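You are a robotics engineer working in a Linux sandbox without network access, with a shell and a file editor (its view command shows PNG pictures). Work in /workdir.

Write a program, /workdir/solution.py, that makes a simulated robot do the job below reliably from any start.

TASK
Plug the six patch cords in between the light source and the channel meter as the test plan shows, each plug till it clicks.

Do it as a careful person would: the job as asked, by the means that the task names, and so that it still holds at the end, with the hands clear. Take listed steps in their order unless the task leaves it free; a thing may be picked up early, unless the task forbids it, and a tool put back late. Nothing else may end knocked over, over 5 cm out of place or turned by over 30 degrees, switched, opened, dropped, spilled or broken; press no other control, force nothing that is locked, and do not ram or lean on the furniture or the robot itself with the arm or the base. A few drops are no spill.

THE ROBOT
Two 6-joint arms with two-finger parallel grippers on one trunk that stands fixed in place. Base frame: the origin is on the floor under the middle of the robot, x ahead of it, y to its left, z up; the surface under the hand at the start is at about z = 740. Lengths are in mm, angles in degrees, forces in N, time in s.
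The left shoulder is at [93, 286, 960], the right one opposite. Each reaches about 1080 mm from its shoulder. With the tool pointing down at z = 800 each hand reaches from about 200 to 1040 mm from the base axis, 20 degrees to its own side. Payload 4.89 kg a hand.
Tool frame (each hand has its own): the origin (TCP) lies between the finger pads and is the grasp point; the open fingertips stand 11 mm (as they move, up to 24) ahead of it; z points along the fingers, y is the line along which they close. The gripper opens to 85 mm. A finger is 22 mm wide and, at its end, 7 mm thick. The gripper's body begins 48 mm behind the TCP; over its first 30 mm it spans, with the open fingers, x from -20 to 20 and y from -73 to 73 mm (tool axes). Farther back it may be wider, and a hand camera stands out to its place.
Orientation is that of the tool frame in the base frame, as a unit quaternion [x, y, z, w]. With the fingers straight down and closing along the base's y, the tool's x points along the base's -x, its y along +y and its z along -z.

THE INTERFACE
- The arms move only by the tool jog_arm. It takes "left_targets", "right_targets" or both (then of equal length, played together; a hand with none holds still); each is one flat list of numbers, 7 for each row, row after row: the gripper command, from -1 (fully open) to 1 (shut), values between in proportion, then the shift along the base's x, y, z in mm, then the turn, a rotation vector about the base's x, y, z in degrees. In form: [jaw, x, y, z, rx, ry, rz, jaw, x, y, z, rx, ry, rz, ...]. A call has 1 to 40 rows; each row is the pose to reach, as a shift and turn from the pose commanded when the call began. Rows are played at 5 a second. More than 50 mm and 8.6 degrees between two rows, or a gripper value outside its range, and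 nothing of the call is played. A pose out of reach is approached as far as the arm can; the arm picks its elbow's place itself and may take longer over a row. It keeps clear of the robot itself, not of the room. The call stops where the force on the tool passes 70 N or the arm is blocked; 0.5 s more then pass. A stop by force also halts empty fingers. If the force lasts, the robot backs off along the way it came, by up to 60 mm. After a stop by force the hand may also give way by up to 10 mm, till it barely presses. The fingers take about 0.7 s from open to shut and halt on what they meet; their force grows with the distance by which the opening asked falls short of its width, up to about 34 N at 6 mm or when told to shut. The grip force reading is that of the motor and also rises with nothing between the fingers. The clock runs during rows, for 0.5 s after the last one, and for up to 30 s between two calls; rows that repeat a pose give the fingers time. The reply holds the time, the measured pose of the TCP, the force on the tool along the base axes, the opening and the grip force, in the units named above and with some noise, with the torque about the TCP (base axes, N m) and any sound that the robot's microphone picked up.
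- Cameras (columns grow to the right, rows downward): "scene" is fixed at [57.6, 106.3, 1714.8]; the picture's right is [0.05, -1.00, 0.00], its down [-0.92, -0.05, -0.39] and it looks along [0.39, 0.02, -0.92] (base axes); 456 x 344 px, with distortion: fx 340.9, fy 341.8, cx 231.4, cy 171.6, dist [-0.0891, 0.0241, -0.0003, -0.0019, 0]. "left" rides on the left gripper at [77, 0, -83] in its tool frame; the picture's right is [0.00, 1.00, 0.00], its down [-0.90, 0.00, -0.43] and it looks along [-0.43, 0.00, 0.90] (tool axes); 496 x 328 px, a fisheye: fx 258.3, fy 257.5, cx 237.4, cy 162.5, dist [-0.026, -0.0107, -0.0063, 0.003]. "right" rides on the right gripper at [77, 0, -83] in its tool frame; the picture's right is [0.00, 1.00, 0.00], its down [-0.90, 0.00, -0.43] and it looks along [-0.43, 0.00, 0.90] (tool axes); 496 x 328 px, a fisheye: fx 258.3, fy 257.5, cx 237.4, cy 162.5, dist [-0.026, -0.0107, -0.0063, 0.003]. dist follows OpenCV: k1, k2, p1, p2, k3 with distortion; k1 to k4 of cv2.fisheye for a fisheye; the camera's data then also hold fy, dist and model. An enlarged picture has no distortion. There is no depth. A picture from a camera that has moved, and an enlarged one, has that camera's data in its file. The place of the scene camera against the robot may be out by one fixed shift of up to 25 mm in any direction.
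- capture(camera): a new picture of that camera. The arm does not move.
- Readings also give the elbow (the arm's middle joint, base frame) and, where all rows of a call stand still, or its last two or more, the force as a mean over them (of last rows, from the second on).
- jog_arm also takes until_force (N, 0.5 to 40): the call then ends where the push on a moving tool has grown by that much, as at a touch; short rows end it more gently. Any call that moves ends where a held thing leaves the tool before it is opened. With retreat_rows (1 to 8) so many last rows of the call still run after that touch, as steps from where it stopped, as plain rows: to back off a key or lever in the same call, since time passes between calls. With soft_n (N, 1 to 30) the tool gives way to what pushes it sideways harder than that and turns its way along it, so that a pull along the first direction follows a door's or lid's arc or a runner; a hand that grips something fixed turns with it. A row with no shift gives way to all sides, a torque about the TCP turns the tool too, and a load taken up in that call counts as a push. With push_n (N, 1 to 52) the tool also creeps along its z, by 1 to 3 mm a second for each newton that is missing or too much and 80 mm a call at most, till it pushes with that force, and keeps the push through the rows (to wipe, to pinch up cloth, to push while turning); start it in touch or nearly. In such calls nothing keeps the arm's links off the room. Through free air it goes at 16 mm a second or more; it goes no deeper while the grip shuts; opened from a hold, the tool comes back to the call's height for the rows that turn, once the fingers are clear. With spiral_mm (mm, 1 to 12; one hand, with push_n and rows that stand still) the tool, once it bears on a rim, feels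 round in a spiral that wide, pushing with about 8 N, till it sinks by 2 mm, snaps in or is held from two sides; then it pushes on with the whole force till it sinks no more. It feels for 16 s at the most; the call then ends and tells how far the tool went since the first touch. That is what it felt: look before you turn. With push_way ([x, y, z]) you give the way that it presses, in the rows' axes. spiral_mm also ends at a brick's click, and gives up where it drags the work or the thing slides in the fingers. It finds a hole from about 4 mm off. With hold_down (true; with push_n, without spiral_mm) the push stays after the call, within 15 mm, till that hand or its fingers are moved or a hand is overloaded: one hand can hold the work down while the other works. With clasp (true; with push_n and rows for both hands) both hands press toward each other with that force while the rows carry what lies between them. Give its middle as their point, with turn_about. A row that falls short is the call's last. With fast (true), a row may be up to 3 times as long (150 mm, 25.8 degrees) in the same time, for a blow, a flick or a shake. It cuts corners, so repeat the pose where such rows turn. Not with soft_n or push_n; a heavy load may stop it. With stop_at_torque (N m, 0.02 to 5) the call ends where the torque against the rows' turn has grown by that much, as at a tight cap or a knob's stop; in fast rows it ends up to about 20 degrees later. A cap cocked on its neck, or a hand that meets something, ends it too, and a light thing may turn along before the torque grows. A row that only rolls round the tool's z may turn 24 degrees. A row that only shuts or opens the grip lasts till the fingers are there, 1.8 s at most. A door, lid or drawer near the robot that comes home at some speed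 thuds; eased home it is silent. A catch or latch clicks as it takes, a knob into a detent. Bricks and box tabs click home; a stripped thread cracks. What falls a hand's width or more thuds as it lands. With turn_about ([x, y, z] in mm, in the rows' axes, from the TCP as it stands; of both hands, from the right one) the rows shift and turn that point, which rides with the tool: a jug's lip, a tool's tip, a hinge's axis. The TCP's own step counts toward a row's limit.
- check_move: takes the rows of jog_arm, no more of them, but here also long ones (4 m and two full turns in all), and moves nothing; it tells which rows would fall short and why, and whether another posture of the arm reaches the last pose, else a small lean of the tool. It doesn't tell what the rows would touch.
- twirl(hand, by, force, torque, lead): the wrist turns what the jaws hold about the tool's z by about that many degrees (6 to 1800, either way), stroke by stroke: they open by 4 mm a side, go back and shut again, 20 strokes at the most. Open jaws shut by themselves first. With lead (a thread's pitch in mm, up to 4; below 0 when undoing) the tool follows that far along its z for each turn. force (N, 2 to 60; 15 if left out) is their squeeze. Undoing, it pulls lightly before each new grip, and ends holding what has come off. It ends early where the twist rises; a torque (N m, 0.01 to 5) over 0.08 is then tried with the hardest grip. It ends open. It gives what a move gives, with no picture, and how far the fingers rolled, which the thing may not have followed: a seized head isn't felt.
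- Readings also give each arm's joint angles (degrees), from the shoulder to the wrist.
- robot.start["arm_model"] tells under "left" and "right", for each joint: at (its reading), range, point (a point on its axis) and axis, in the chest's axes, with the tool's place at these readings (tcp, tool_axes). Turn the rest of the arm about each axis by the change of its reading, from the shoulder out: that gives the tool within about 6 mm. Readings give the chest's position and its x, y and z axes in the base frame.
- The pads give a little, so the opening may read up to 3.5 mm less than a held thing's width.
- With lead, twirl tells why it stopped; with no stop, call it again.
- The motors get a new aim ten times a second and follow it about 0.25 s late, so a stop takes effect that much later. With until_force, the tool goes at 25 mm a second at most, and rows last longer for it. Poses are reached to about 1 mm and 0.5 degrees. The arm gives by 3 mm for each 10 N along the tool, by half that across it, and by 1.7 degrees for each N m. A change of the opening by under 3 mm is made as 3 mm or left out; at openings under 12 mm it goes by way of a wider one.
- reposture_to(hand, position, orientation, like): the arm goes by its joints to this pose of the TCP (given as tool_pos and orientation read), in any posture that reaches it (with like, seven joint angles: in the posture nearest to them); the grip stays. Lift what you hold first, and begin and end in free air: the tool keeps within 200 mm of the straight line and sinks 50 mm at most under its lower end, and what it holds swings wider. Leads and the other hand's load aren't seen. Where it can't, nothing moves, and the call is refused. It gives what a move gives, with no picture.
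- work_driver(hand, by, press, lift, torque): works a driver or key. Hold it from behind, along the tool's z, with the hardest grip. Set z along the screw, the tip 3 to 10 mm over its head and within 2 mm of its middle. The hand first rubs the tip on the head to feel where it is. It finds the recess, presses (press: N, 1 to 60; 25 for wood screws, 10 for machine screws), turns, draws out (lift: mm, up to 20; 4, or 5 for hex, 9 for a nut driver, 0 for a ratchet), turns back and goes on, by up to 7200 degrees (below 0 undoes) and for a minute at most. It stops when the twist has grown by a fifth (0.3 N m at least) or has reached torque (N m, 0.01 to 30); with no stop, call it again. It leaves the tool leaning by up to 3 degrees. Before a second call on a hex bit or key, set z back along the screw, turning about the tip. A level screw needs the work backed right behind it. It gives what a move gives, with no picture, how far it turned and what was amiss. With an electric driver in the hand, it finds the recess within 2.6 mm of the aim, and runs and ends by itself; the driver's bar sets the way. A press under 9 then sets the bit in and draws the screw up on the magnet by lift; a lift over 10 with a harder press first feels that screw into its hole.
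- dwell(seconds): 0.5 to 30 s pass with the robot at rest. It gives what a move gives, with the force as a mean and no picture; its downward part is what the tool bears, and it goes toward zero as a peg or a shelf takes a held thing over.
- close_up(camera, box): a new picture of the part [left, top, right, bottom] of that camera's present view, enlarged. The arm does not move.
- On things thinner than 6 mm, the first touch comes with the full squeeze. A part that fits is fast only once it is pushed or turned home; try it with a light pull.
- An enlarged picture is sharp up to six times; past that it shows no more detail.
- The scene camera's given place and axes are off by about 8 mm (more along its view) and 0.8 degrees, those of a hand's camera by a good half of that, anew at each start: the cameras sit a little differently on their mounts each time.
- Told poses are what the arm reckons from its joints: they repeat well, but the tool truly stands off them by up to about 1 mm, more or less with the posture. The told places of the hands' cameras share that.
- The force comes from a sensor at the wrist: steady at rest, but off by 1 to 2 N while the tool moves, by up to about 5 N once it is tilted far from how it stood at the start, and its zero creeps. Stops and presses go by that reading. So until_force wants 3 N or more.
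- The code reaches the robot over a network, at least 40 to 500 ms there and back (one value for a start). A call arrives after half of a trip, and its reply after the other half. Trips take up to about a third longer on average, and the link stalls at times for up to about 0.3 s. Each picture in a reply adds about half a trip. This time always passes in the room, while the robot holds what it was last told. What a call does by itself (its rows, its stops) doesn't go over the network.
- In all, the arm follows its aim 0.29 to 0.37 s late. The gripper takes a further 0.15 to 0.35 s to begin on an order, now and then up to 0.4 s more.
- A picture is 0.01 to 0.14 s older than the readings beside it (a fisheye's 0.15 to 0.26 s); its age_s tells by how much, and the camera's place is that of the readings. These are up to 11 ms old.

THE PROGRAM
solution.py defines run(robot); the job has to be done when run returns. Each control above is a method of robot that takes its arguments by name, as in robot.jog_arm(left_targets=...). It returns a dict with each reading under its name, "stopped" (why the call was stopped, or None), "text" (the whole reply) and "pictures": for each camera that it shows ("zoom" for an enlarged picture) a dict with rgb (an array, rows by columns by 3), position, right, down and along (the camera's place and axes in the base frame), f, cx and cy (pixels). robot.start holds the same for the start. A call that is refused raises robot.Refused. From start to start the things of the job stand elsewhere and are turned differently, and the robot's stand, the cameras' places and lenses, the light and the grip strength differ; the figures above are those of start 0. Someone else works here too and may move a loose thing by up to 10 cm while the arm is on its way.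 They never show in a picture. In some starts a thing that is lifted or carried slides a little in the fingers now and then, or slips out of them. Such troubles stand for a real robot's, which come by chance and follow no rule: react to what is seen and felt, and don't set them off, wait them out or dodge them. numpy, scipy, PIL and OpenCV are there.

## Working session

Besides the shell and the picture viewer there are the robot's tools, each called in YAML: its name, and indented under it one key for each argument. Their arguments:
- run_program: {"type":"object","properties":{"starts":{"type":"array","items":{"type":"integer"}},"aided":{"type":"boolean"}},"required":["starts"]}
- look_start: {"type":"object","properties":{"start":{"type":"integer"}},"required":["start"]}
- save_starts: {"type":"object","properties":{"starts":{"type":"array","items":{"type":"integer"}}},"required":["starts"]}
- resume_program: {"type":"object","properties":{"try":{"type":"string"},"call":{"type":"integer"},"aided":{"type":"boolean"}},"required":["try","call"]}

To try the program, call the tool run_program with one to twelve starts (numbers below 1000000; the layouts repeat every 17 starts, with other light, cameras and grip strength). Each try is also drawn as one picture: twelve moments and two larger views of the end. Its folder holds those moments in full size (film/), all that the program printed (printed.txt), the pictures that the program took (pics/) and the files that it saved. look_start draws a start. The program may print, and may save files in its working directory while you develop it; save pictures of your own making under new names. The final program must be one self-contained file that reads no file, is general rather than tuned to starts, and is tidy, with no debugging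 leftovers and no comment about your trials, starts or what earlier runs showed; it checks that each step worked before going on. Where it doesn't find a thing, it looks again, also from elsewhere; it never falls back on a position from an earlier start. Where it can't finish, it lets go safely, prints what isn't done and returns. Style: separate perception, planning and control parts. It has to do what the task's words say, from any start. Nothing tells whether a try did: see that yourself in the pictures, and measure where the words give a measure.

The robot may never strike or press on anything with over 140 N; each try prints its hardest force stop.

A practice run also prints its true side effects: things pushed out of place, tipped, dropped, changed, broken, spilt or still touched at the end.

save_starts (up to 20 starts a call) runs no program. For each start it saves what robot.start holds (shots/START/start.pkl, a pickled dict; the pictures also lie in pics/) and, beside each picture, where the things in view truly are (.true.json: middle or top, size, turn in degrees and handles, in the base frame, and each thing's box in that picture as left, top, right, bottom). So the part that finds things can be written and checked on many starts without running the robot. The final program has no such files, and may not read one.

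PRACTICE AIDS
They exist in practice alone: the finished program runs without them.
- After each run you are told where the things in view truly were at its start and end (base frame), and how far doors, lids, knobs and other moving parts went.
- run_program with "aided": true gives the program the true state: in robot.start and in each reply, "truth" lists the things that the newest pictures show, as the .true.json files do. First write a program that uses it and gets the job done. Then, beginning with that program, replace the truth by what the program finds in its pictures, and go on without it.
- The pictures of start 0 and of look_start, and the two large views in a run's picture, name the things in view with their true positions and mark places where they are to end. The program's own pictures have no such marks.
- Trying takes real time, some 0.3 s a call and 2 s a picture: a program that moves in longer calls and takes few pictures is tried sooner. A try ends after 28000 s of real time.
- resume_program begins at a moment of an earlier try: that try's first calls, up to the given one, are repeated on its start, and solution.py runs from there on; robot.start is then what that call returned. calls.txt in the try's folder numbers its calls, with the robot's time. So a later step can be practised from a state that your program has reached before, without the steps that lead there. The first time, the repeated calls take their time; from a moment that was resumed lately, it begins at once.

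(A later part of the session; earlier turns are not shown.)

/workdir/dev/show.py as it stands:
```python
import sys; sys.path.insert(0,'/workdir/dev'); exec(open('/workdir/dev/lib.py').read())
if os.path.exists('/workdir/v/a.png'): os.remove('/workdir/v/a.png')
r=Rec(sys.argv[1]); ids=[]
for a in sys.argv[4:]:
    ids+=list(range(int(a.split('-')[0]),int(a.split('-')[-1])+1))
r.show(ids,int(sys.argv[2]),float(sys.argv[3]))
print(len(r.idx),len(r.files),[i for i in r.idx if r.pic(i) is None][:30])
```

View /workdir/v/a.png

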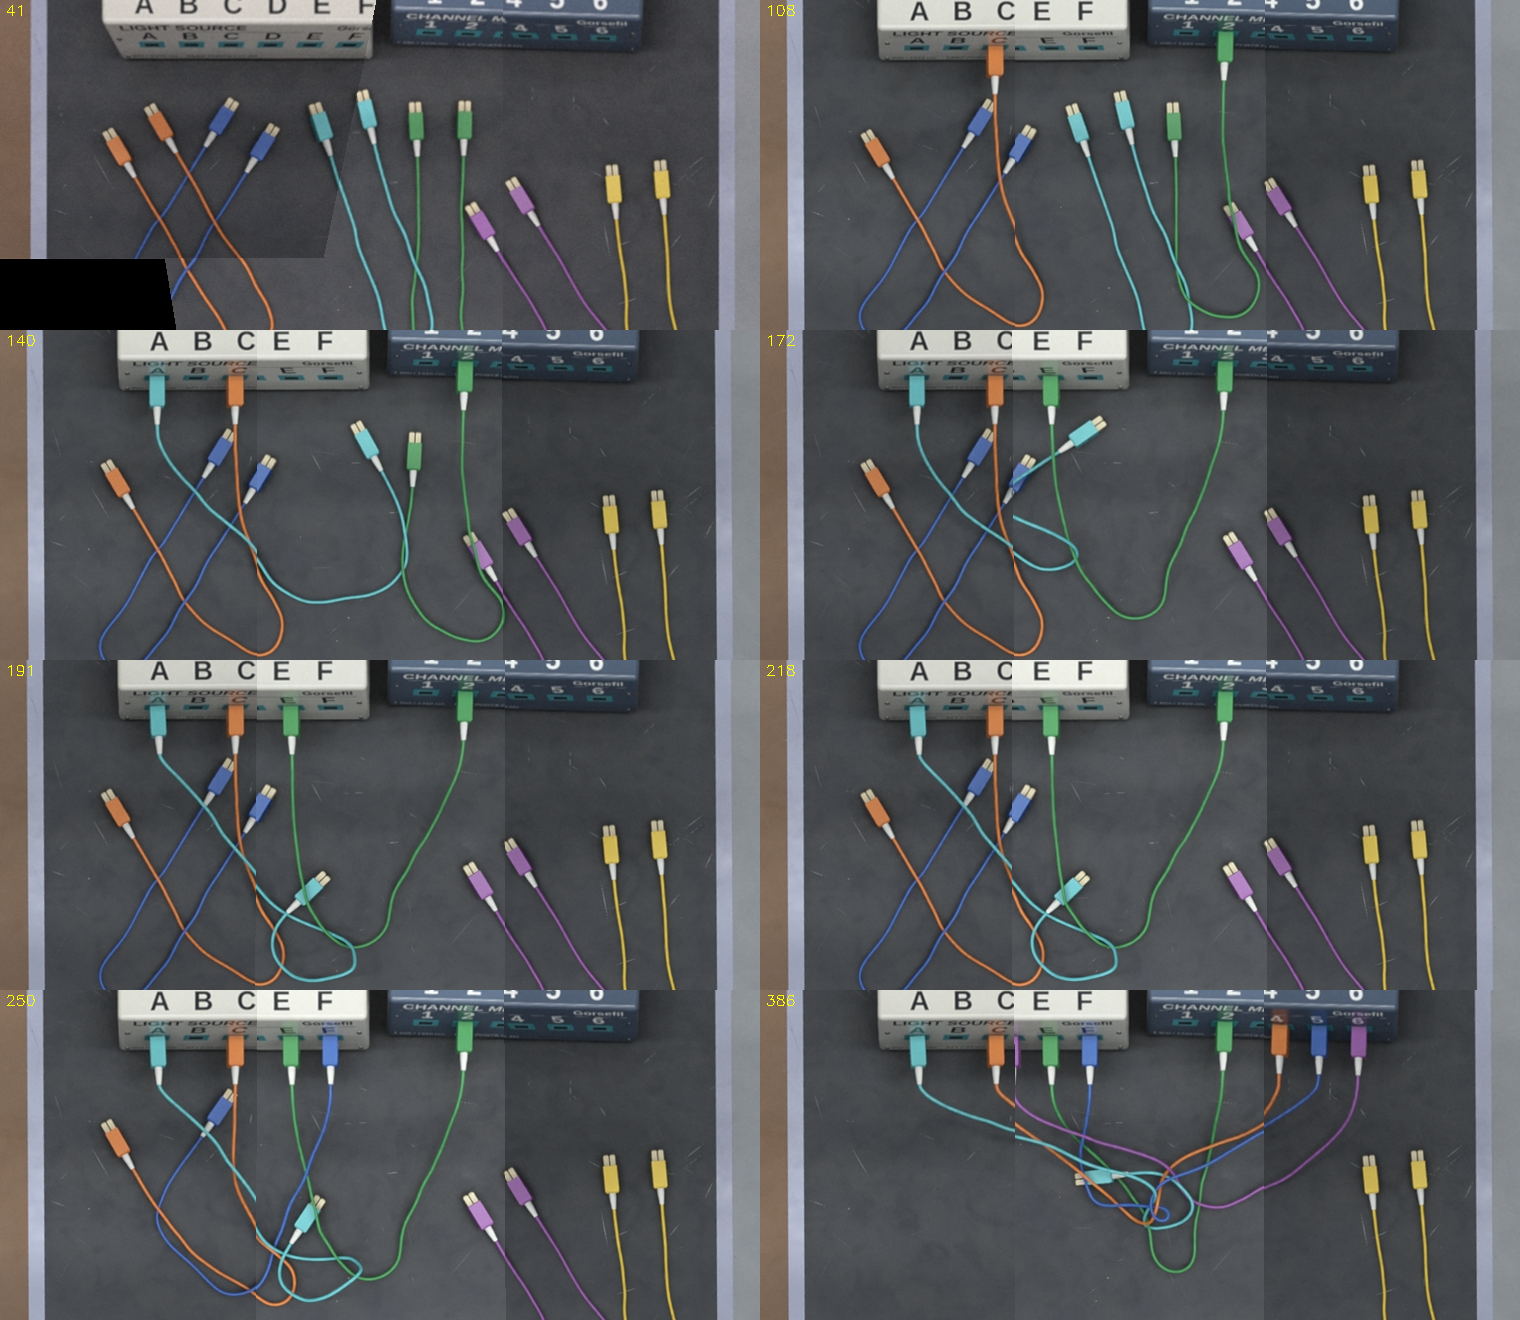

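```bash
cd /workdir && cat src/d_plugs.py; sed -n '/^class Chart/,$p' src/b_view.py; ls runs
```

```text
# ----------------------------------------------------------------------------------------------
# Perception: plugs
# ----------------------------------------------------------------------------------------------
def slab(xs, half):
    return grid(xs, [-half[0], half[0]], [-half[1], half[1]])


def hoop(x, radius):
    angles = np.linspace(0, 2 * np.pi, 16, endpoint=False)
    return np.stack([np.full(16, x), radius * np.cos(angles), radius * np.sin(angles)], axis=1)


BODY = np.vstack([slab([0, 1.8 - BODY_LENGTH], BODY_HALF), slab([-BODY_LENGTH], (5.5, 4.2))])
TIPS = np.vstack([slab([0, TIP_LENGTH - 1.4], TIP_HALF), slab([TIP_LENGTH], (4.8, 1.6))])
BOOT = np.vstack([hoop(-BODY_LENGTH, 3.5), hoop(-31.0, 3.3), hoop(BOOT_END, 2.05)])


@dataclass(eq=False)
class Plug:
    colour: str
    pose: Pose
    score: float
    cluttered: bool = False

    @property
    def middle(self):
        return self.pose(PLUG_MIDDLE)

    @property
    def roll(self):
        """How far it is turned about its axis from lying flat, be it on one broad face or the other."""
        return float((np.degrees(np.arctan2(self.pose.R[2, 1], self.pose.R[2, 2])) + 90) % 180 - 90)

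    @property
    def on_edge(self):
        return abs(self.roll) > 55.0

    @property
    def lies_flat(self):
        return abs(self.middle[2] - RESTING_Z) < 1.3 and abs(self.pose.pitch) < 3.0 and abs(self.roll) < 10.0


def silhouette(view, pose, part):
    """Points on the outline of a convex part as the view sees it, with the directions along and out of it."""
    corners = part[cv2.convexHull(view.project(pose(part)).astype(np.float32), returnPoints=False).ravel()]
    points, along = [], []
    for a, b in zip(corners, np.roll(corners, -1, axis=0)):
        length = np.linalg.norm(b - a)
        count = max(1, int(length / 1.2))
        points += [a + (b - a) * (k + 0.5) / count for k in range(count)]
        along += [(b - a) / length] * count
    points = np.array(points)
    return points, np.array(along), points - part.mean(axis=0)


def plug_edges(view, colour, pose, reach, held):
    """The plug's outline in a view. A held plug is mirrored in the pads, so its sides are left out."""
    points, along, outward = silhouette(view, pose, BODY)
    sure = np.abs(along[:, 1]) > (0.9 if held else -1.0)
    edges = [find_edges(view, view.tint(colour), pose, points[sure], along[sure], outward[sure], reach, 0.06)]
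    off_body = view.clear_of([pose(BODY)], 3)
    for part in (TIPS, BOOT):
        points, along, outward = silhouette(view, pose, part)
        sure = view.sample(off_body, pose(points)) > 0.99
        edges.append(find_edges(view, view.pale, pose, points[sure], along[sure], outward[sure], reach, 0.05))
    return edges


def refine_plug(views, colour, pose, slack, held=False, reaches=(2.5, 1.2, 0.6)):
    """Fit a plug's pose to its outline; returns it with the share of the outline that agrees."""
    for reach in reaches:
        edges = [e for view in views for e in plug_edges(view, colour, pose, reach, held)]
        pose = fit_pose(pose, edges, slack, reach / 4, PLUG_MIDDLE)
    return pose, agreement(edges, pose)


def best_fit(views, colour, guesses, slack, held=False):
    return max((refine_plug(views, colour, guess, slack, held) for guess in guesses), key=lambda fit: fit[1])


def fit_held(view, colour, guess):
    """The pose of a plug between the pads, where it can slide and pitch."""
    slack = [2, 0.5, 2, 0, 6, 0]
    fit = refine_plug([view], colour, guess, slack, held=True)
    if fit[1] > 0.6:
        return fit
    guesses = [guess.nudged([x, 0, z], [0, pitch, 0], PLUG_MIDDLE) for x, z, pitch in grid([-4, 0, 4], [-3, 0, 3], [-12, 0, 12])]
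    return best_fit([view], colour, guesses, slack, held=True)


def plug_scores(view, own, light, places):
    """How much a plug seems to lie at each (x, y, yaw) of its middle, by the layers of its colour and of white."""
    def mean(layer, xs, ys):
        return view.sample(layer, placed(grid(xs, ys) - PLUG_MIDDLE[:2], places, RESTING_Z)).mean(axis=1)

    body = mean(own, [-24, -17, -10, -3], [-4, 0, 4]) - mean(own, [-23, -13, -3], [-12, 12]) - mean(own, [5], [-4, 4])
    tips = mean(light, [5, 8], [-4, -2, 2, 4]) - mean(light, [15], [-3, 3])
    boot = mean(light, [-32, -36, -40], [0]) - mean(light, [-33, -39], [-5.5, 5.5])
    cord_ahead = mean(own, [17, 21], span(-7, 7, 2)) - mean(own, [-49, -53], span(-7, 7, 2))
    return 0.5 * body + 0.25 * tips + 0.25 * boot - np.clip(1.5 * cord_ahead, 0.0, 0.2)


def find_plugs(view, colour, shown):
    """The plugs of one colour that lie on the bench, in the part of the view that `shown` marks."""
    scale = view.mm_per_pixel(view.on_level(view.size / 2, BENCH_Z))
    own, light = (view.colour(colour) * shown).astype(np.float32), view.light * shown
    density, around = (cv2.GaussianBlur(own, (0, 0), width / scale) for width in (3.5, 10.0))
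    blobs = density - around
    peaks = np.argwhere((density > 0.5) & (blobs > 0.2) & (blobs == ndimage.maximum_filter(blobs, int(16 / scale))))
    plugs = []
    for row, column in sorted(peaks, key=lambda peak: -blobs[tuple(peak)])[:10]:
        best = np.append(view.on_level([column, row], RESTING_Z)[:2], 0.0)
        for shifts, turns in ((span(-12.5, 12.5, 2.5), np.arange(-180, 180, 10)), (span(-2.4, 2.4, 0.8), span(-8, 8, 2))):
            places = best + grid(shifts, shifts, turns)
            scores = plug_scores(view, own, light, places)
            best = places[scores >= scores.max() - 0.01]
            best = best[np.argmin(np.linalg.norm(best - best.mean(axis=0), axis=1))]
        pose = level_pose(*best[:2], RESTING_Z, best[2]).nudged(-PLUG_MIDDLE)
        plugs.append(Plug(colour, pose, float(scores.max())))
    return distinct(plugs)


def distinct(plugs):
    """The plugs, best first, without second sightings."""
    kept = []
    for plug in sorted(plugs, key=lambda plug: -plug.score):
        if all(plug.colour != k.colour or np.linalg.norm(plug.middle - k.middle) > 11.0 for k in kept):
            kept.append(plug)
    return kept


def measure_lying(above, behind, plug):
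    """A plug's exact pose from two views; its score is the agreement. Its cord may hold it rolled or tail up."""
    def fitted(attitudes):
        guesses = [plug.pose.nudged([0, 0, rise], [0, dip, 0], PLUG_MIDDLE).nudged(twist=[roll, 0, 0])
                   for rise, dip, roll in attitudes]
        return Plug(plug.colour, *best_fit([above, behind], plug.colour, guesses, [3, 3, 3, 15, 10, 10]))

    found = fitted([(0, 0, 0)])
    if found.score < 0.7 or not found.lies_flat:
        found = fitted([(0, 0, 0), (3, 0, 0), (6, 0, 0)]
                       + [(abs(dip) / 3.2 + rise, dip, roll) for dip in (-10, 0, 11, 22)
                          for roll, rise in ((0, 0), (30, 2.6), (-30, 2.6), (60, 3.1), (-60, 3.1), (90, 1.5))])
    if found.lies_flat:
        level = level_pose(*found.pose.p[:2], RESTING_Z, found.pose.yaw)
        found.pose = refine_plug([behind], plug.colour, level, [1, 1, 0, 0, 0, 2], reaches=(1.2, 0.6))[0]
    return found


def measure_gap(view, colour, seat):
    """How far a plug stands out of its seat, or None where no plug of that colour is in it."""
    guesses = [seat.nudged([-gap, 0, 0]) for gap in (0.0, 3.5, 7.0, 10.0)]
    pose, share = best_fit([view], colour, guesses, [3, 1, 0, 0, 0, 1])
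    top = view.sample(view.tint(colour), pose(grid(span(-23, -3, 4), [-4, 0, 4], [BODY_HALF[1]])))
    dbg("gap", colour, (seat.inverse @ pose).p, share, np.mean(top > 0.15))  #DBG
    return -(seat.inverse @ pose).p[0] if share > 0.35 and np.mean(top > 0.15) > 0.5 else None


def clutter_layer(view, plug, shown, margin):
    """Where cords and other plugs are seen, leaving out the plug itself and the root of its cord."""
    own = [plug.pose(BODY), plug.pose(slab([BOOT_END - 30, BOOT_END], (6, 3)))]
    outside = view.clear_of(own, int(np.ceil(margin / view.mm_per_pixel(plug.middle))))
    layer = np.max([view.colour(name) * (outside if name == plug.colour else 1) for name in HUES], axis=0)
    return cv2.morphologyEx((layer * shown).astype(np.float32), cv2.MORPH_OPEN,
                            np.ones((max(2, int(1.3 / view.mm_per_pixel(plug.middle))),) * 2, np.uint8))


def cord_over(view, colour, pose):
    """Whether a cord of another colour hides a part of a plug's body or tips."""
    top = pose(np.vstack([grid(span(-25, 0, 1), span(-5, 5, 1), [BODY_HALF[1]]), grid(span(3, 8, 1), span(-4, 4, 1), [TIP_HALF[1]])]))
    others = [name for name in HUES if abs(wrap(HUES[name] - HUES[colour])) > 40]
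    return bool(np.mean(np.max([view.sample(view.colour(name), top) for name in others], axis=0) > 0.5) > 0.05)


class Chart:
    """The cords' colours over a part of the bench, as seen from above in one or more views."""
    STEP, STRIDE = 1.5, 6.0

    def __init__(self, views, shown, low, high):
        self.low = np.asarray(low, float)
        axes = [np.arange(a, b, self.STEP) for a, b in zip(low, high)]
        self.cells = grid(*axes, [BENCH_Z + 2.0]).reshape(len(axes[0]), len(axes[1]), 3)
        aside = [np.where(view.shows(view.project(self.cells), 2),
                          np.linalg.norm(self.cells - view.pose.p, axis=-1), np.inf) for view in views]
        nearest = np.argmin(aside, axis=0)
        self.layers = {name: np.choose(nearest, [view.sample(view.colour(name) * mask, self.cells)
                                                 for view, mask in zip(views, shown)]) for name in HUES}

    def read(self, layer, points):
        index = (np.asarray(points)[..., :2] - self.low) / self.STEP
        return ndimage.map_coordinates(layer, np.moveaxis(index, -1, 0), order=1)

    def bight(self, colour):
        """The hindmost point of the longest thin thing of a colour: where its cord turns back."""
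        mask = self.layers[colour] > 0.5
        labels, count = ndimage.label(mask & ~ndimage.binary_opening(mask, np.ones((5, 5))), np.ones((3, 3)))
        longest = 1 + np.argmax(np.bincount(labels.ravel(), minlength=2)[1:])
        return self.cells[labels == longest][0, :2] if count else self.low

    def crossings(self, upper, lower):
        """The points at which a cord of one colour lies on a cord of another."""
        cells = self.cells[self.layers[upper] > 0.6]
        reach = np.array([heading(yaw) * length for yaw, length in grid(np.arange(0, 180, 10), [4.5, 7.5])])
        sides = [self.read(self.layers[lower], cells[:, None] + way * reach) for way in (1, -1)]
        return cells[np.minimum(*sides).max(axis=1, initial=0.0) > 0.55]

    def trace_from(self, colour, plug_pose, length):
        return self.trace(colour, [*plug_pose([BOOT_END, 0, 0])[:2], plug_pose.yaw + 180], length)

    def trace(self, colour, start, length):
        """Places (x, y, yaw) a stride apart along a cord, from one on it. It is followed on under other cords."""
        layer = ramp(ndimage.gaussian_filter(self.layers[colour], 1.0), 0.0, 0.6)
        bends = np.array([0, -6, 6, -14, 14, -26, 26])
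        paths = (np.asarray(start, float) + grid([-2, 0, 2], [-2, 0, 2], [0]))[:, None]
        scores = np.zeros(len(paths))
        for _ in range(int(length / self.STRIDE)):
            before, bend = np.repeat(np.arange(len(paths)), len(bends)), np.tile(bends, len(paths))
            places = paths[before, -1] + np.outer(bend, [0, 0, 1])
            places[:, :2] = placed(np.array([[self.STRIDE, 0.0]]), places, 0.0)[:, 0, :2]
            scores = scores[before] + self.read(layer, places) - (bend / 45.0) ** 2
            order = np.argsort(-scores)
            _, firsts = np.unique(np.rint(places[order] / [1.5, 1.5, 10]), axis=0, return_index=True)
            kept = order[np.sort(firsts)[:600]]
            paths, scores = np.concatenate([paths[before[kept]], places[kept, None]], axis=1), scores[kept]
        return paths[0]


002_start9
003_start0
004_start0
005_start0
006_start18
006_start20
006_start22
006_start26
006_start27
006_start28
006_start29
006_start30
007_start0
007_start22
008_start0
009_start0
010_start0
010_start18
010_start22
011_start0
011_start22
011_start26
012_start0
012_start12
012_start22
012_start26
012_start5
013_start0
013_start11
013_start12
013_start13
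013_start14
013_start2
013_start22
013_start26
014_start11
014_start12
014_start14
014_start2
015_start11
015_start12
015_start13
015_start14
015_start2
015_start22
015_start26
015_start27
016_start13
016_start22
016_start35
016_start37
016_start38
016_start40
016_start41
016_start42
017_start13
017_start34
017_start35
017_start41
017_start43
017_start44
017_start49
017_start50
018_start49
019_start49
020_start49
021_start51
021_start52
021_start54
021_start55
021_start60
021_start61
021_start64
021_start66
```

```bash
cd /workdir && python3 dev/show.py 021_start64 2 0.8 138 194 197 444
```

```text
178 178 []
```

View /workdir/v/a.png

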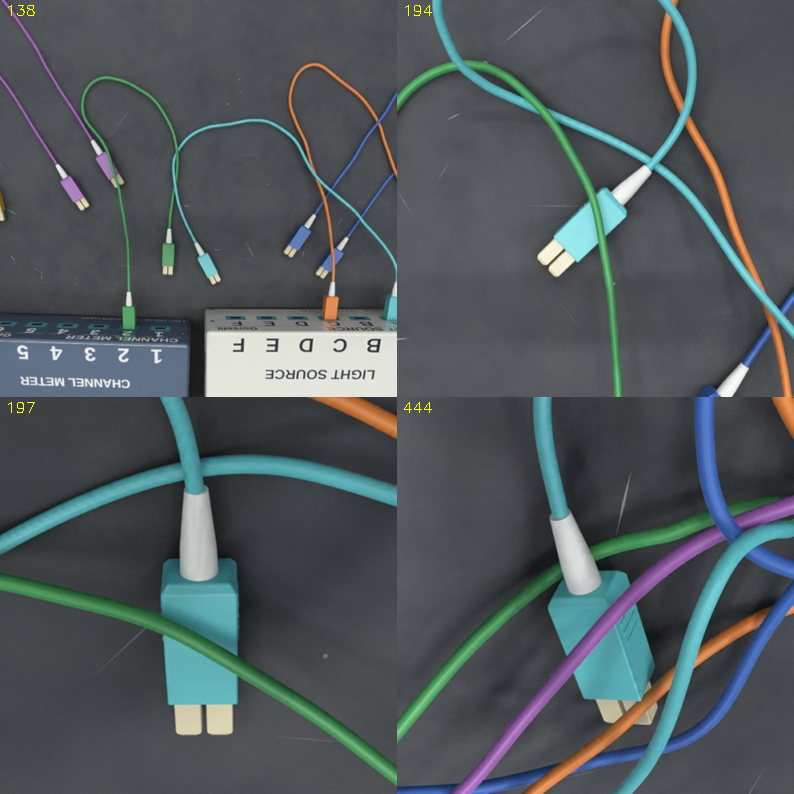

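```bash
cd /workdir && for r in runs/01[5-9]_* runs/02*; do python3 dev/brief.py $(basename $r) | grep -E 'route|DRAG|!' | sed "s/^/$(basename $r | sed s/_start/:/) /" ; done | cut -c1-150
```

```text
015:11   69 aquA t1 @74(546,-22,-11 z7 p1 r-3 s0.9) route4 | 8.4/6N -0.8/15N*
015:11  256 aqu3 t1 @261(564,-58,-30) route4 | 9.0/0Ns -1.1/15N*
015:11  353 blu5 t1 @358(558,67,55) route4 back44 | 7.7/6N -0.1/20N*
015:12  350 aqu3 t1 @355(588,26,-12) route4 back54 | 7.1/4N -0.5/16N*
015:12  387 blu5 t1 @392(518,166,17) route5 back16 | 7.6/4N -0.3/13N*
015:13  100 aqu3 t1 DRAG
015:13  116 aqu3 t2 DRAG
015:13  132 aqu3 t3 DRAG
015:13  180 blu5 t1 @185(510,225,-33 z8 p0 r-1 s0.9) route5 | 7.2/4N -1.9/14N*
015:13  341 ora4 t1 @346(511,275,90 z9 p5 r4 s0.6) route4 back54 back30 back30 !the cord holds back LAY
015:13  375 ora4 t2 @380(514,87,28 z12 p-6 r30 s0.7) route4 back51 | 7.8/4N -1.9/13N*
015:13  441 oraC t1 @446(540,-17,131 z7 p7 r94 s0.6) route4 short10 !the fingers do not get
015:13  464 oraC t2 @469(533,-19,104 z11 p3 r69 s0.5) route4 closed10.80 LAY !the cord holds back LAY
015:13  495 oraC t3 DRAG
015:13  544 aqu3 t4 DRAG
015:14  316 vioD t1 @321(479,-50,11) back30 back30 !a cord lies across the
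015:14  341 vioD t2 @346(420,-61,7) route4 back39 | 6.2/4N -0.9/15N*
015:14  376 aqu3 t1 @381(410,136,33) route5 | 7.5/5N -0.9/15N*
015:2  160 greE t1 @165(421,-61,7) route5 back44 | 8.2/5N -0.6/16N*
015:2  286 blu5 t1 @291(427,134,26) route5 back40 | 6.7/4N -2.1/15N*
015:22  255 vioD t1 @260(517,-67,2) route4 back30 | 7.7/4N -0.3/15N*
015:22  322 oraC t1 @328(495,274,-4) route5 back53 | 7.3/4N -1.0/17N*
015:22  390 aqu3 t1 @395(499,72,-10) route4 back54 !the cord holds back LAY
015:22  420 aqu3 t2 @425(447,83,-9) route4 back54 back30 back30 !a cord lies across the
015:22  450 aqu3 t3 !can be taken neither b
015:22  456 aqu3 t4 !can be taken neither b
015:22  462 aqu3 t5 !can be taken neither b
015:22  468 aqu3 t6 !can be taken neither b
015:22 478 inspect 0 {0: -1.4, 1: -0.3, 2: -0.4, 3: 0.9, 4: -0.2, 5: -0.3} !an instrument is not w
015:22 492 inspect 0 {0: -0.2, 1: -0.4, 2: -0.5, 3: 0.8, 4: -1.9, 5: -0.2} !an instrument is not w
015:26   38 oraC t1 DRAG
015:26  173 ora4 t1 @178(599,338,-151 z9 p12 r90 s0.3) route4 LAY
015:27   38 oraC t1 DRAG
015:27  266 ora4 t1 @272(612,345,-170 z18 p4 r76 s0.3) closed0.00 !the fingers missed the
015:27  286 blu5 t1 @291(508,233,-9) route4 back37 | 8.0/6N -0.8/15N*
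015:27  320 ora4 t2 DRAG
015:27  429 gre2 t1 @434(450,-50,-99) route4 back54 | 7.0/4N -0.5/15N*
016:13   68 oraC t1 !no plug is seen there
016:13   78 oraC t2 !no plug is seen there
016:13   87 oraC t3 !no plug is seen there
016:13  250 ora4 t4 !no plug is seen there
016:13  259 aquA t1 @264(530,164,17) route4 back24 | 8.1/4N -0.0/17N*
016:13  353 ora4 t5 !no plug is seen there
016:13  362 ora4 t6 DRAG
016:22  217 blu5 t1 @222(517,231,-8) route4 | 7.1/3N -1.6/14N*
016:22  287 vio6 t1 @292(519,-115,3) route5 back24 | 8.1/4N -1.6/15N*
016:22  323 vioD t1 @328(517,-67,2) route5 back24 | 7.2/4N -0.7/13N*
016:35  246 aqu3 t1 @251(477,48,-30 z7 p2 r-2 s0.7) route4 back24 | 7.1/5N -1.1/16N*
016:35  283 oraC t1 !no plug is seen there
016:35  292 oraC t2 !no plug is seen there
016:35  301 oraC t3 !no plug is seen there
016:37  231 aquA t1 @237(482,133,11) route4 back24 | 9.5/0Ns -0.3/15N*
016:37  267 vioD t1 @272(468,-61,-23) route4 back24 | 6.8/3N -1.5/12N*
016:38  342 oraC t1 @348(456,227,-7) route4 back24 | 6.7/3N -1.7/14N*
016:41  193 yel1 t1 @198(474,-222,-31 z7 p1 r-4 s0.8) route4 back24 | 9.8/-0Ns | 8.4/7N -0.6/16N*
016:41  240 vioD t1 @245(418,-107,-12 z7 p1 r-6 s0.7) route4 short2 back24 !the cord holds back LAY
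016:41  280 vioD t2 @285(499,-92,-23 z13 p21 r-4 s0.7) DRAG
016:41  301 vioD t3 DRAG
016:41  318 bluF t1 @324(435,146,-27) route5 back24 | 7.8/7N -0.8/17N*
016:41  387 oraC t1 @392(468,221,1) route5 back24 | 7.6/5N -0.5/18N*
016:41  454 vioD t4 @459(460,-83,5 z12 p9 r-31 s0.7) route4 back24 | 12.4/-0Ns !something lies in fron LAY
016:41  541 vioD t5 @546(454,28,0 z13 p-9 r-12 s0.8) route5 back24 | 7.0/2N -1.6/14N*
016:42  254 blu5 t1 @259(502,162,15) route5 | 8.3/7N -0.6/15N*
017:13  172 aqu3 t1 DRAG
017:13  224 bluF t1 @229(509,216,-2 z7 p3 r-6 s0.8) route5 | 7.3/4N -1.1/14N*
017:13  264 aqu3 t2 DRAG
017:13  280 aqu3 t3 DRAG
017:13  362 blu5 t1 @367(537,266,-33) route4 back24 | 7.7/5N -2.1/14N*
017:13  465 aqu3 t4 DRAG
017:13  481 aqu3 t5 @486(481,-20,-17 z12 p8 r54 s0.6) route5 closed11.20 back24 LAY
017:34  169 aqu3 t1 @174(444,82,14) route4 | 7.6/4N -1.6/14N*
017:34  239 vioD t1 @244(468,-67,-13) route4 | 7.1/4N -1.5/15N*
017:34  373 yel1 t1 @379(453,-173,20) route5 back24 | 7.6/6N -0.3/15N*
017:35  200 aquA t1 @205(500,90,-30) route4 back24 | 7.4/4N -0.4/18N*
017:41  136 vio6 t1 @141(415,-157,-2) route5 | 7.2/3N -0.9/14N*
017:41  271 aquA t1 @276(472,81,-29) route5 back24 | 7.7/6N -0.6/16N*
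017:41  370 yel1 t1 @376(475,-223,-27) route4 back24 | 8.3/7N 0.3/18N*
017:43   41 oraC t1 DRAG
017:43   69 aqu3 t1 !no plug is seen there
017:43  190 aquA t2 @195(493,74,-3) route4 back24 | 8.3/5N -1.1/14N*
017:43  317 yel1 t1 @322(461,-202,1) route4 back24 | 7.1/3N -0.8/16N*
017:43  419 blu5 t1 @424(483,236,10) route4 back24 | 6.3/3N -0.7/16N*
017:44   41 oraC t1 DRAG
017:44  126 greE t1 @131(440,-65,-70) route4 short7 !the fingers do not get
017:44  153 greE t2 @158(441,-63,-71) route4 short2 back24 | 7.9/4N 7.2/2Ns | 8.9/5N 8.8/2Ns SPIRAL | 6.1/-1N 0.1/14N -4.3/15N*
017:44  338 blu5 t1 @343(507,233,-9) route4 back24 | 7.5/4N -0.9/15N*
017:49  171 aquA t1 DRAG
017:49  291 vioD t1 @296(428,36,-114 z11 p16 r-4 s0.6) route5 !something is in the fi !an instrument is not w
017:49  313 vioD t2 @318(428,36,-114 z10 p15 r-3 s0.8) route4 !something is in the fi !an instrument is not w
017:49  335 vioD t3 DRAG
017:49  352 vioD t4 @357(429,36,-115 z9 p13 r-5 s0.7) route4 !something is in the fi !an instrument is not w
017:49  374 aqu3 t1 DRAG
017:49  390 yel1 t1 @396(454,-248,7) !an instrument is not w LAY !an instrument is not w
017:49  431 yel1 t2 DRAG !something is in the fi !an instrument is not w
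017:49  449 yel1 t3 DRAG !the arm was stopped on !an instrument is not w
017:49  466 yel1 t4 DRAG
017:49  483 yel1 t5 @488(427,-87,-7 z14 p23 r-33 s0.2) !is not where it was se !an instrument is not w
017:49  502 vioD t5 @507(429,36,-115 z10 p14 r-3 s0.8) route5 !something is in the fi !an instrument is not w
017:49  524 vioD t6 DRAG !something is in the fi !an instrument is not w
017:49  541 yel1 t6 @547(426,-87,-8 z14 p25 r-34 s0.2) !is not where it was se !an instrument is not w
017:49  561 ora4 t1 @566(456,253,9) !the cord holds back !an instrument is not w
017:49  596 aqu3 t2 DRAG
017:49  612 aqu3 t3 DRAG
017:49  630 ora4 t2 @635(384,245,-19 z8 p-1 r29 s0.8) !the cord holds back !an instrument is not w
017:49  667 ora4 t3 @672(383,247,-14 z8 p-9 r13 s0.8) !the cord holds back !an instrument is not w
017:50  333 blu5 t1 @338(479,221,-16) route4 | 6.6/3N -0.1/17N*
017:50  369 oraC t1 @375(471,289,-1) route5 back24 | 6.8/2N -1.9/11N*
019:49   27 vioD t1 DRAG
019:49   79 aqu3 t1 !no plug is seen there
019:49   95 aqu3 t2 !can be taken neither b
019:49  107 aqu3 t3 !can be taken neither b
019:49  219 aqu3 t4 !can be taken neither b
019:49  231 aqu3 t5 !can be taken neither b
019:49  243 aqu3 t6 !can be taken neither b
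019:49  255 aqu3 t7 !can be taken neither b
019:49  267 aqu3 t8 !no plug is seen there
019:49  284 aqu3 t9 !can be taken neither b
020:49    6 aqu3 t1 @12(419,68,-77 z7 p-0 r85 s0.7) route5 closed10.70 back24 LAY
021:51  182 aqu3 t1 @188(445,82,14) route4 | 7.8/0Ns -0.3/15N*
021:51  252 vioD t1 @258(468,-67,-15) route4 | 7.4/4N -1.8/16N*
021:51  389 yelB t1 @395(453,-174,20) route5 back24 | 8.1/5N -1.0/14N*
021:51  426 yel1 t1 @433(455,-165,-65 z8 p-0 r-2 s0.7) route4 | 7.2/4N -0.5/12N*
021:54  238 aquA t1 @245(482,132,11) route4 back24 | 7.0/4N -0.6/16N*
021:54  274 vioD t1 @280(468,-61,-26) route4 back24 | 7.8/7N -1.5/15N*
021:55  371 oraC t1 @378(456,227,-7) route4 back24 | 7.0/3N -0.9/14N*
021:60   41 oraC t1 DRAG
021:60  258 yel1 t1 @264(462,-200,1 z10 p11 r7 s0.5) route4 back24 !an instrument is not w LAY
021:60  396 blu5 t1 @402(482,237,10) route4 back24 | 7.0/4N -1.2/13N*
021:61   41 oraC t1 DRAG
021:61   93 greE t1 @99(413,-8,-35) route4 back24 | 6.6/4N -1.6/12N*
021:61  261 bluF t1 @268(500,186,-9) !an instrument is not w LAY
021:61  396 bluF t2 @402(475,27,-5 z10 p12 r9 s0.8) route4 | 7.7/6N -0.6/17N*
021:61  466 blu5 t1 @472(507,234,-9) route4 back24 | 7.2/4N -0.3/15N*
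021:64  172 aqu3 t1 DRAG
021:64  191 aqu3 t2 @197(427,180,-47 z7 p1 r-1 s0.8) route4 short7 !the fingers do not get
021:64  350 blu5 t1 @356(538,268,7) route4 | 8.1/6N -1.0/16N*
021:64  386 aqu3 t3 DRAG
021:64  438 aqu3 t4 @444(474,117,128 z13 p-21 r-64 s0.2) !is not where it was se
021:64  457 aqu3 t5 !no plug is seen there
021:64  511 aqu3 t6 DRAG
021:64  529 aqu3 t7 @535(478,125,128 z3 p3 r24 s0.4) route4 back24 back14 !the cord holds back
021:64  571 aqu3 t8 @577(483,131,142 z14 p19 r20 s0.7) route5 back24 back14 LAY
```

```bash
cd /workdir && awk '$1>=258 && $1<=300' runs/021_start60/log.txt | cut -c1-170; echo; awk '$1>=261 && $1<=300' runs/021_start61/log.txt | cut -c1-170; cat src/c_sockets.py; grep -h "far panel" runs/021*/log.txt
```

```text
 258 overview or1.00/0.0(453,264,10) or0.75/0.0(599,343,-2) ye1.00/0.0(459,-248,-4) ye1.00/1.0(462,-201,0) bl1.00/1.0(482,236,10) bl1.00/0.0(490,189,10) views 3
 258 costs ye-201>10:4.32 bl189>05:4.42 or264>02:4.75 or264>13:5.72 bl189>14:6.29 ye-248>10:6.82 drags 
 258 ===== yellow (1, 0) try 1
 261 above [464.03 -199.40 745.50] [0.00 0.00 0.00] 0.96
 264 behind [462.15 -200.12 750.25] [0.81 10.70 6.72] 0.50 False
 265 route 4 [([4.0, 16.0, 9.0], 0.0)] grip [-179.19 4.30 180.00] 22.00
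 272 down [0.23 0.44 -0.79] [0.06 -0.27 -0.70] False
 273 closed 13.70
 276 free 24.00 False
 276 gripped [-3.28 -0.39 0.00] 0.85 err [-3.13 -0.04 2.03] [-0.00 11.23 0.00]
 277 carried 13.70 [0.02 -0.51 -1.48]  None
 280 far panel 1 [0.17 -35.83 0.00] 0.05 0.52
 280 SETBACK an instrument is not where it was
 282 lay [461.37 -5.42 745.50] [0.00 0.00 0.00]
 283 carried 13.70 [0.00 -0.30 -1.00]  None
 287 risen [465.60 -4.70 1037.40] [0.91 -0.62 -0.90] False
 290 panel 0 [0.18 1.30 0.00] -0.10 0.99
 293 panel 1 [0.02 -0.14 0.00] -0.13 1.00
 299 overview or1.00/0.0(452,265,10) or0.75/0.0(600,345,-2) ye1.00/0.0(456,-248,-6) ye1.00/0.0(465,-5,4) bl1.00/0.0(491,190,12) bl1.00/1.0(483,237,10) views 3
 299 costs ye-248>10:3.65 bl190>05:3.75 ye-5>10:3.95 or265>02:4.09 or265>13:5.05 bl190>14:5.08 drags 
 299 ===== yellow (1, 0) try 2

 261 overview or1.00/0.0(465,294,12) or0.70/0.0(610,345,16) ye1.00/0.0(436,-237,-24) ye1.00/0.0(415,-279,-28) bl1.00/0.0(498,184,-10) bl0.95/1.0(507,232,-8) views 3
 261 costs bl184>05:3.49 ye-237>10:3.59 or294>02:4.15 bl184>14:4.59 or294>13:4.89 ye-279>10:5.86 drags 
 261 ===== blue (0, 5) try 1
 265 above [498.56 185.97 745.50] [-10.00 0.00 0.00] 1.00
 268 behind [499.88 186.33 745.50] [-9.32 0.00 0.00] 0.61 True
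 269 route 1 [] grip [170.68 15.00 180.00] 22.00
 272 down [0.63 -0.05 0.26] [-0.43 -0.08 0.43] False
 273 closed 13.60
 275 free 0.00 False
 275 gripped [0.13 0.59 0.00] 0.72 err [-0.72 -0.01 0.43] [0.00 1.36 -0.00]
 276 carried 13.60 [-0.44 0.11 0.03]  None
 279 far panel 0 [1.22 -0.68 0.00] -0.10 0.56
 279 SETBACK an instrument is not where it was
 281 lay [473.37 26.39 745.50] [0.00 0.00 0.00]
 282 carried 13.60 [-0.30 -0.20 0.30]  None
 286 risen [473.40 25.20 1037.70] [-0.19 1.64 -1.91] False
 288 panel 0 [1.25 -0.47 0.00] -0.03 0.97
 291 panel 1 [-0.49 0.22 0.00] -0.18 1.00
 297 overview or1.00/0.0(467,295,12) or0.69/0.0(612,345,10) ye1.00/0.0(436,-237,-24) ye1.00/0.0(414,-279,-28) bl1.00/0.0(476,27,-6) bl0.95/1.0(509,233,-8) views 3
 297 costs or295>02:3.33 bl233>05:3.33 ye-237>10:3.43 bl27>05:3.53 or295>13:4.53 ye-237>01:4.72 drags 
 297 ===== orange (0, 2) try 2
# ----------------------------------------------------------------------------------------------
# Perception: instruments and camera calibration
# ----------------------------------------------------------------------------------------------
def outline(half, count):
    """Points on a rectangle in the panel's plane, with the directions along and out of its sides."""
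    points, along, outward = [], [], []
    for axis, sign in itertools.product((1, 2), (-1, 1)):
        other = 3 - axis
        for share in np.linspace(-0.75, 0.75, count):
            points.append(np.eye(3)[axis] * sign * half[axis - 1] + np.eye(3)[other] * share * half[other - 1])
            along.append(np.eye(3)[other])
            outward.append(np.eye(3)[axis] * sign)
    return np.array(points), np.array(along), np.array(outward)


def bezel_map(views, xs, ys, z):
    """How much each place at the sockets' height looks like the middle of a teal bezel."""
    ring = outline((9.1, 6.0), 3)[0]
    around = np.vstack([outline((15.0, 11.0), 3)[0], grid([0], [-3, 0, 3], [0])])
    places = grid(xs, ys, [z])[:, None]
    scores = [v.sample(v.bezel, places + ring).mean(axis=1) - v.sample(v.bezel, places + around).mean(axis=1)
              for v in views]
    return np.max(scores, axis=0).reshape(len(xs), len(ys))


def find_rows(views, middle, reach, yaws, count=1):
    """The best rows of six bezels near `middle`, each as its pose and its six scores."""
    step = 1.5
    xs = middle[0] + np.arange(-reach[0] - 60, reach[0] + 60, step)
    ys = middle[1] + np.arange(-reach[1] - 96, reach[1] + 96, step)
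    scores = bezel_map(views, xs, ys, middle[2])
    trials = grid(xs[40:-40], ys[64:-64], yaws)
    angle = np.radians(trials[:, 2:])
    index = [(trials[:, :1] - np.sin(angle) * SOCKET_Y - xs[0]) / step,
             (trials[:, 1:2] + np.cos(angle) * SOCKET_Y - ys[0]) / step]
    each = scores[tuple(np.clip(np.rint(i).astype(int), 0, n - 1) for i, n in zip(index, scores.shape))]
    total = each.sum(axis=1)
    rows = []
    for _ in range(count):
        best = np.argmax(total)
        x, y, yaw = trials[best]
        rows.append((level_pose(x, y, middle[2], yaw), each[best]))
        total[np.abs(trials[:, 1] - y) < CASE_WIDTH - 15] = -np.inf
    return rows


def row_ends(view, panel, unseen):
    """Whether both ends of the row show a bezel, as they don't where the row is taken one socket off."""
    ring = outline((9.1, 6.0), 3)[0]
    return all(view.sample(view.bezel, panel(ring + [0, y, 0]), unseen).mean() > 0.15 for y in SOCKET_Y[[0, -1]])


def bezel_edges(view, panel, reach, hiding=(), places=slice(None)):
    """The bezels' edges in a view, but for those behind the solids in `hiding`."""
    ys = SOCKET_Y[places]
    outer, inner = outline(BEZEL_HALF, 5), outline(RIM_HALF, 4)
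    points = np.vstack([np.vstack([outer[0] + BEZEL_OFFSET, inner[0]]) + [0, y, 0] for y in ys])
    along = np.tile(np.vstack([outer[1], inner[1]]), (len(ys), 1))
    outward = np.tile(np.vstack([outer[2], -inner[2]]), (len(ys), 1))
    seen = view.sample(view.clear_of(hiding, 3), panel(points)) > 0.99
    return find_edges(view, view.teal, panel, points[seen], along[seen], outward[seen], reach, 0.03)


def refine_panel(views, panel, slack, hiding=(), reaches=(2.0, 1.0, 0.6), places=slice(None)):
    """Fit a panel's pose to the bezels' edges; returns it with the share of them that agrees."""
    for reach in reaches:
        edges = [bezel_edges(view, panel, reach, hiding, places) for view in views]
        panel = fit_pose(panel, edges, slack, reach / 4)
    return panel, agreement(edges, panel)


def calibrate(views, panel):
    """The camera's mount and the panel's pose, from views of one panel out of several directions."""
    edges = []
    for view in views:
        seen, scores = find_rows([view], panel.p, (22, 16), panel.yaw + span(-5, 5, 1))[0]
        seen, share = refine_panel([view], seen, [10, 10, 10, 2, 0, 5])
        if np.sum(scores > 0.3) >= 4 and share > 0.4:
            edges.append(bezel_edges(view, seen, 0.6))
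    if len(edges) < 4:
        return None

    def unpack(values):
        return IDENTITY.nudged(values[:3], values[3:6]), panel.nudged([*values[6:8], 0], [0, 0, values[8]])

    def misfit(values):
        mount, pose = unpack(values)
        return np.concatenate([e.misfit(pose, mount) for e in edges])

    values = np.zeros(9)
    for softness in (3.0, 0.3):
        values = least_squares(lambda v: np.concatenate([damped(misfit(v) / softness), v[:3] / 3, v[3:6] / 0.3]),
                               values).x
    return unpack(values) if np.median(np.abs(misfit(values))) < 0.35 else None


 280 far panel 1 [0.17 -35.83 0.00] 0.05 0.52
 279 far panel 0 [1.22 -0.68 0.00] -0.10 0.56
```

```bash
cd /workdir && python3 dev/show.py 021_start60 2 1.0 278 279 280 && cp v/a.png v/b.png && python3 dev/show.py 021_start61 2 1.0 277 278 279 && python3 -c "
import cv2,numpy as np
a=cv2.imread('v/b.png');b=cv2.imread('v/a.png');w=max(a.shape[1],b.shape[1])
p=lambda i:np.pad(i,((0,0),(0,w-i.shape[1]),(0,0)))
cv2.imwrite('v/a.png',np.vstack([p(a),p(b)]))"; cat src/b_view.py
```

```text
145 145 []
144 144 []
# ----------------------------------------------------------------------------------------------
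# Perception: pictures
# ----------------------------------------------------------------------------------------------
def ramp(value, low, high):
    return np.clip((value - low) / (high - low), 0.0, 1.0)


class View:
    """A picture with its camera. `mount` is the camera's true pose in the pose that is told."""

    def __init__(self, picture, mount=IDENTITY):
        self.picture = picture
        axes = np.array([picture["right"], picture["down"], picture["along"]], float).T
        self.told = Pose(np.array(picture["position"], float), Rotation.from_matrix(axes).as_matrix())
        self.pose = self.told @ mount
        self.size = np.array(picture["rgb"].shape[1::-1])
        self.focal = np.array([picture["f"], picture.get("fy", picture["f"])], float)
        self.centre = np.array([picture["cx"], picture["cy"]], float)
        self.gains = picture.get("gains", np.ones(3))
        self.colours = {}

    def pixels(self, local):
        """Pixels of points that are given in the camera's axes."""
        if self.picture.get("model") == "fisheye":
            radius = np.hypot(local[..., 0], local[..., 1]) + 1e-9
            angle = np.arctan2(radius, local[..., 2])
            bent = angle * np.polyval([*np.asarray(self.picture["dist"])[3::-1], 1.0], angle ** 2)
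            return local[..., :2] * (bent / radius)[..., None] * self.focal + self.centre
        return local[..., :2] / np.maximum(local[..., 2:], 1e-3) * self.focal + self.centre

    def project(self, points):
        return self.pixels(self.pose.inverse(points))

    def on_level(self, pixels, z):
        """Where the rays of an enlarged picture's pixels meet the height z."""
        flat = (np.asarray(pixels, float) - self.centre) / self.focal
        rays = np.concatenate([flat, np.ones_like(flat[..., :1])], -1) @ self.pose.R.T
        return self.pose.p + rays * (z - self.pose.p[2]) / rays[..., 2:]

    def shows(self, pixels, margin=0):
        return np.all((pixels >= margin) & (pixels <= self.size - 1 - margin), axis=-1)

    def clear_of(self, solids, margin=0):
        """A layer that is 0 where the convex solids (given by their corners) are seen, and 1 elsewhere."""
        mask = np.ones(self.size[::-1], np.uint8)
        for solid in solids:
            if np.all(self.pose.inverse(solid)[:, 2] > 20):
                cv2.fillConvexPoly(mask, cv2.convexHull(np.rint(self.project(solid)).astype(np.int32)), 0)
        return cv2.erode(mask, np.ones((2 * margin + 1, 2 * margin + 1), np.uint8)).astype(np.float32)

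    def mm_per_pixel(self, point):
        return self.pose.inverse(point)[..., 2] / self.focal[0]

    @staticmethod
    def read(layer, pixels, outside=0.0):
        return ndimage.map_coordinates(layer, [pixels[..., 1], pixels[..., 0]], order=1, cval=outside)

    def sample(self, layer, points, outside=0.0):
        return self.read(layer, self.project(points), outside)

    @cached_property
    def raw(self):
        return cv2.GaussianBlur(np.asarray(self.picture["rgb"], np.float32) / 255, (0, 0), 0.8)

    @cached_property
    def rgb(self):
        """The picture without its camera's colour cast. What is clipped stays the brightest."""
        return (self.raw * (self.gains + (self.gains.max() - self.gains) * ramp(self.raw, 0.95, 0.99))).astype(np.float32)

    def gains_from_mat(self):
        """The factors that undo the colour cast, from a picture that shows mostly the mat."""
        gains = MAT_TONE * np.median(self.raw[..., 1:2] / np.maximum(self.raw, 0.02), axis=(0, 1))
        return np.clip(gains / gains.mean(), 0.75, 1.3)

    @cached_property
    def hsv(self):
        return np.moveaxis(cv2.cvtColor(self.rgb, cv2.COLOR_RGB2HSV), -1, 0)

    @cached_property
    def grey(self):
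        return self.rgb.mean(axis=2)

    @cached_property
    def whiteness(self):
        return self.rgb.min(axis=2)

    @cached_property
    def pale(self):
        """Rises from the bench to a plug's white and cream parts."""
        return (self.whiteness + self.rgb[..., :2].min(axis=2)) / 2

    @cached_property
    def light(self):
        """How surely each pixel is white or cream, from 0 to 1."""
        bench = np.percentile(self.pale, 35)
        return ramp(self.pale, bench + 0.08, bench + 0.25) * ramp(self.hsv[1], 0.45, 0.32)

    @cached_property
    def teal(self):
        return self.rgb[..., 1] - self.rgb[..., 0]

    @cached_property
    def bezel(self):
        hue, saturation, _ = self.hsv
        return ramp(np.abs(hue - HUES["aqua"]), 24, 12) * ramp(saturation, 0.15, 0.4)

    def tint(self, name):
        """The saturation of all that has roughly a cord's hue, in light and shade alike."""
        if ("tint", name) not in self.colours:
            hue, _, value = self.hsv
            near = ramp(np.abs(wrap(hue - HUES[name])), 55, 40)
            washed_out = 0.25 * self.colour(name) * ramp(value, 0.8, 0.92)
            self.colours["tint", name] = np.maximum(near * (value - self.whiteness) / (value + 0.08), washed_out)
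        return self.colours["tint", name]

    def colour(self, name):
        """How surely each pixel has a cord's colour, from 0 to 1."""
        if name not in self.colours:
            hue, saturation, value = self.hsv
            least = {"orange": 0.35, "yellow": 0.3, "green": 0.18, "blue": 0.3}.get(name, 0.2)
            # Gloss lowers the saturation but leaves the chroma.
            strength = np.maximum(ramp(saturation, least, least + 0.11), ramp(saturation * value, 0.23, 0.3))
            if name in ("green", "aqua"):
                # Where the picture is clipped, any trace of them counts that the camera's cast cannot give to white.
                trace = saturation - 0.6 * np.ptp(self.gains)
                strength = np.maximum(strength, ramp(trace, 0.02, 0.08) * ramp(value, 0.75, 0.88))
            if name in ("orange", "yellow"):
                # Where red is clipped, both drift toward green.
                hue, border = wrap(hue), 38 + 5 * ramp(self.raw[..., 0], 0.95, 0.99)
                near = (ramp(hue, 0, 10) * ramp(hue - border, 2, -2) if name == "orange"
                        else ramp(hue, 80, 66) * ramp(hue - border, -2, 2))
            else:
                width = {"green": 30, "aqua": 20, "blue": 20, "violet": 35}[name]
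                near = ramp(np.abs(hue - HUES[name]), width, width - 8)
            self.colours[name] = near * strength * ramp(value, 0.1, 0.2)
        return self.colours[name]


@dataclass
class Edges:
    """Edge points seen in one view: each model point belongs on the line through `pixels` across `normals`."""
    view: View
    points: np.ndarray
    pixels: np.ndarray
    normals: np.ndarray
    mm_per_pixel: np.ndarray
    sought: int

    def misfit(self, pose, mount=None):
        camera = self.view.pose if mount is None else self.view.told @ mount
        seen = self.view.pixels((camera.inverse @ pose)(self.points))
        return np.sum((seen - self.pixels) * self.normals, axis=1) * self.mm_per_pixel


def find_edges(view, layer, pose, points, along, outward, reach, contrast):
    """Look from model edge points, across the edge, for the steepest fall of a layer toward the outside."""
    at = view.project(pose(points))
    tangent = view.project(pose(points + 0.1 * along)) - at
    normals = tangent[:, ::-1] * [1, -1] / (np.linalg.norm(tangent, axis=1, keepdims=True) + 1e-9)
    normals *= np.sign(np.sum((view.project(pose(points + 0.1 * outward)) - at) * normals, axis=1))[:, None]
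    scale = view.mm_per_pixel(pose(points))
    if not len(points):
        return Edges(view, points, at, normals, scale, 0)
    count = int(np.ceil(2 * max(reach / np.median(scale), 1.5))) + 3
    steps = np.arange(-count, count + 1) * 0.5
    lines = at[:, None] + steps[:, None] * normals[:, None]
    side = normals[:, None, ::-1] * [1, -1]
    profile = sum(view.read(layer, lines + k * side, np.nan) for k in (-1.5, 0, 1.5)) / 3
    fall = np.nan_to_num(profile[:, :-4] - profile[:, 4:])
    best = 1 + np.argmax(fall[:, 1:-1], axis=1)
    before, peak, after = (fall[np.arange(len(fall)), best + k] for k in (-1, 0, 1))
    good = (peak > contrast) & (peak >= before) & (peak >= after) & view.shows(at, 3)
    offset = steps[best + 2] + 0.25 * (before - after) / np.minimum(before - 2 * peak + after, -1e-6)
    return Edges(view, points[good], (at + offset[:, None] * normals)[good], normals[good], scale[good], len(points))


def fit_pose(pose, edges, slack, softness, pivot=(0, 0, 0)):
    """Move a pose onto the edges. `slack` is how far each of its six coordinates may be off (0: fixed)."""
    slack = np.asarray(slack, float)
    free = slack > 0

    def moved(values):
        step = np.zeros(6)
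        step[free] = values
        return pose.nudged(step[:3], step[3:], pivot)

    def residuals(values):
        trial = moved(values)
        misfit = np.concatenate([e.misfit(trial) for e in edges])
        return np.concatenate([damped(misfit / softness), values / slack[free]])

    return moved(least_squares(residuals, np.zeros(free.sum()), max_nfev=30).x)


def damped(residuals):
    """Residuals whose squares follow the Cauchy loss, so that stray edges count little."""
    return np.sign(residuals) * np.sqrt(np.log1p(residuals ** 2))


def agreement(edges, pose):
    """The share of the edge points sought that were found where the pose has them."""
    found = sum(np.sum(np.abs(e.misfit(pose)) < np.maximum(0.3, 0.8 * e.mm_per_pixel)) for e in edges)
    return float(found / max(sum(e.sought for e in edges), 1))
```

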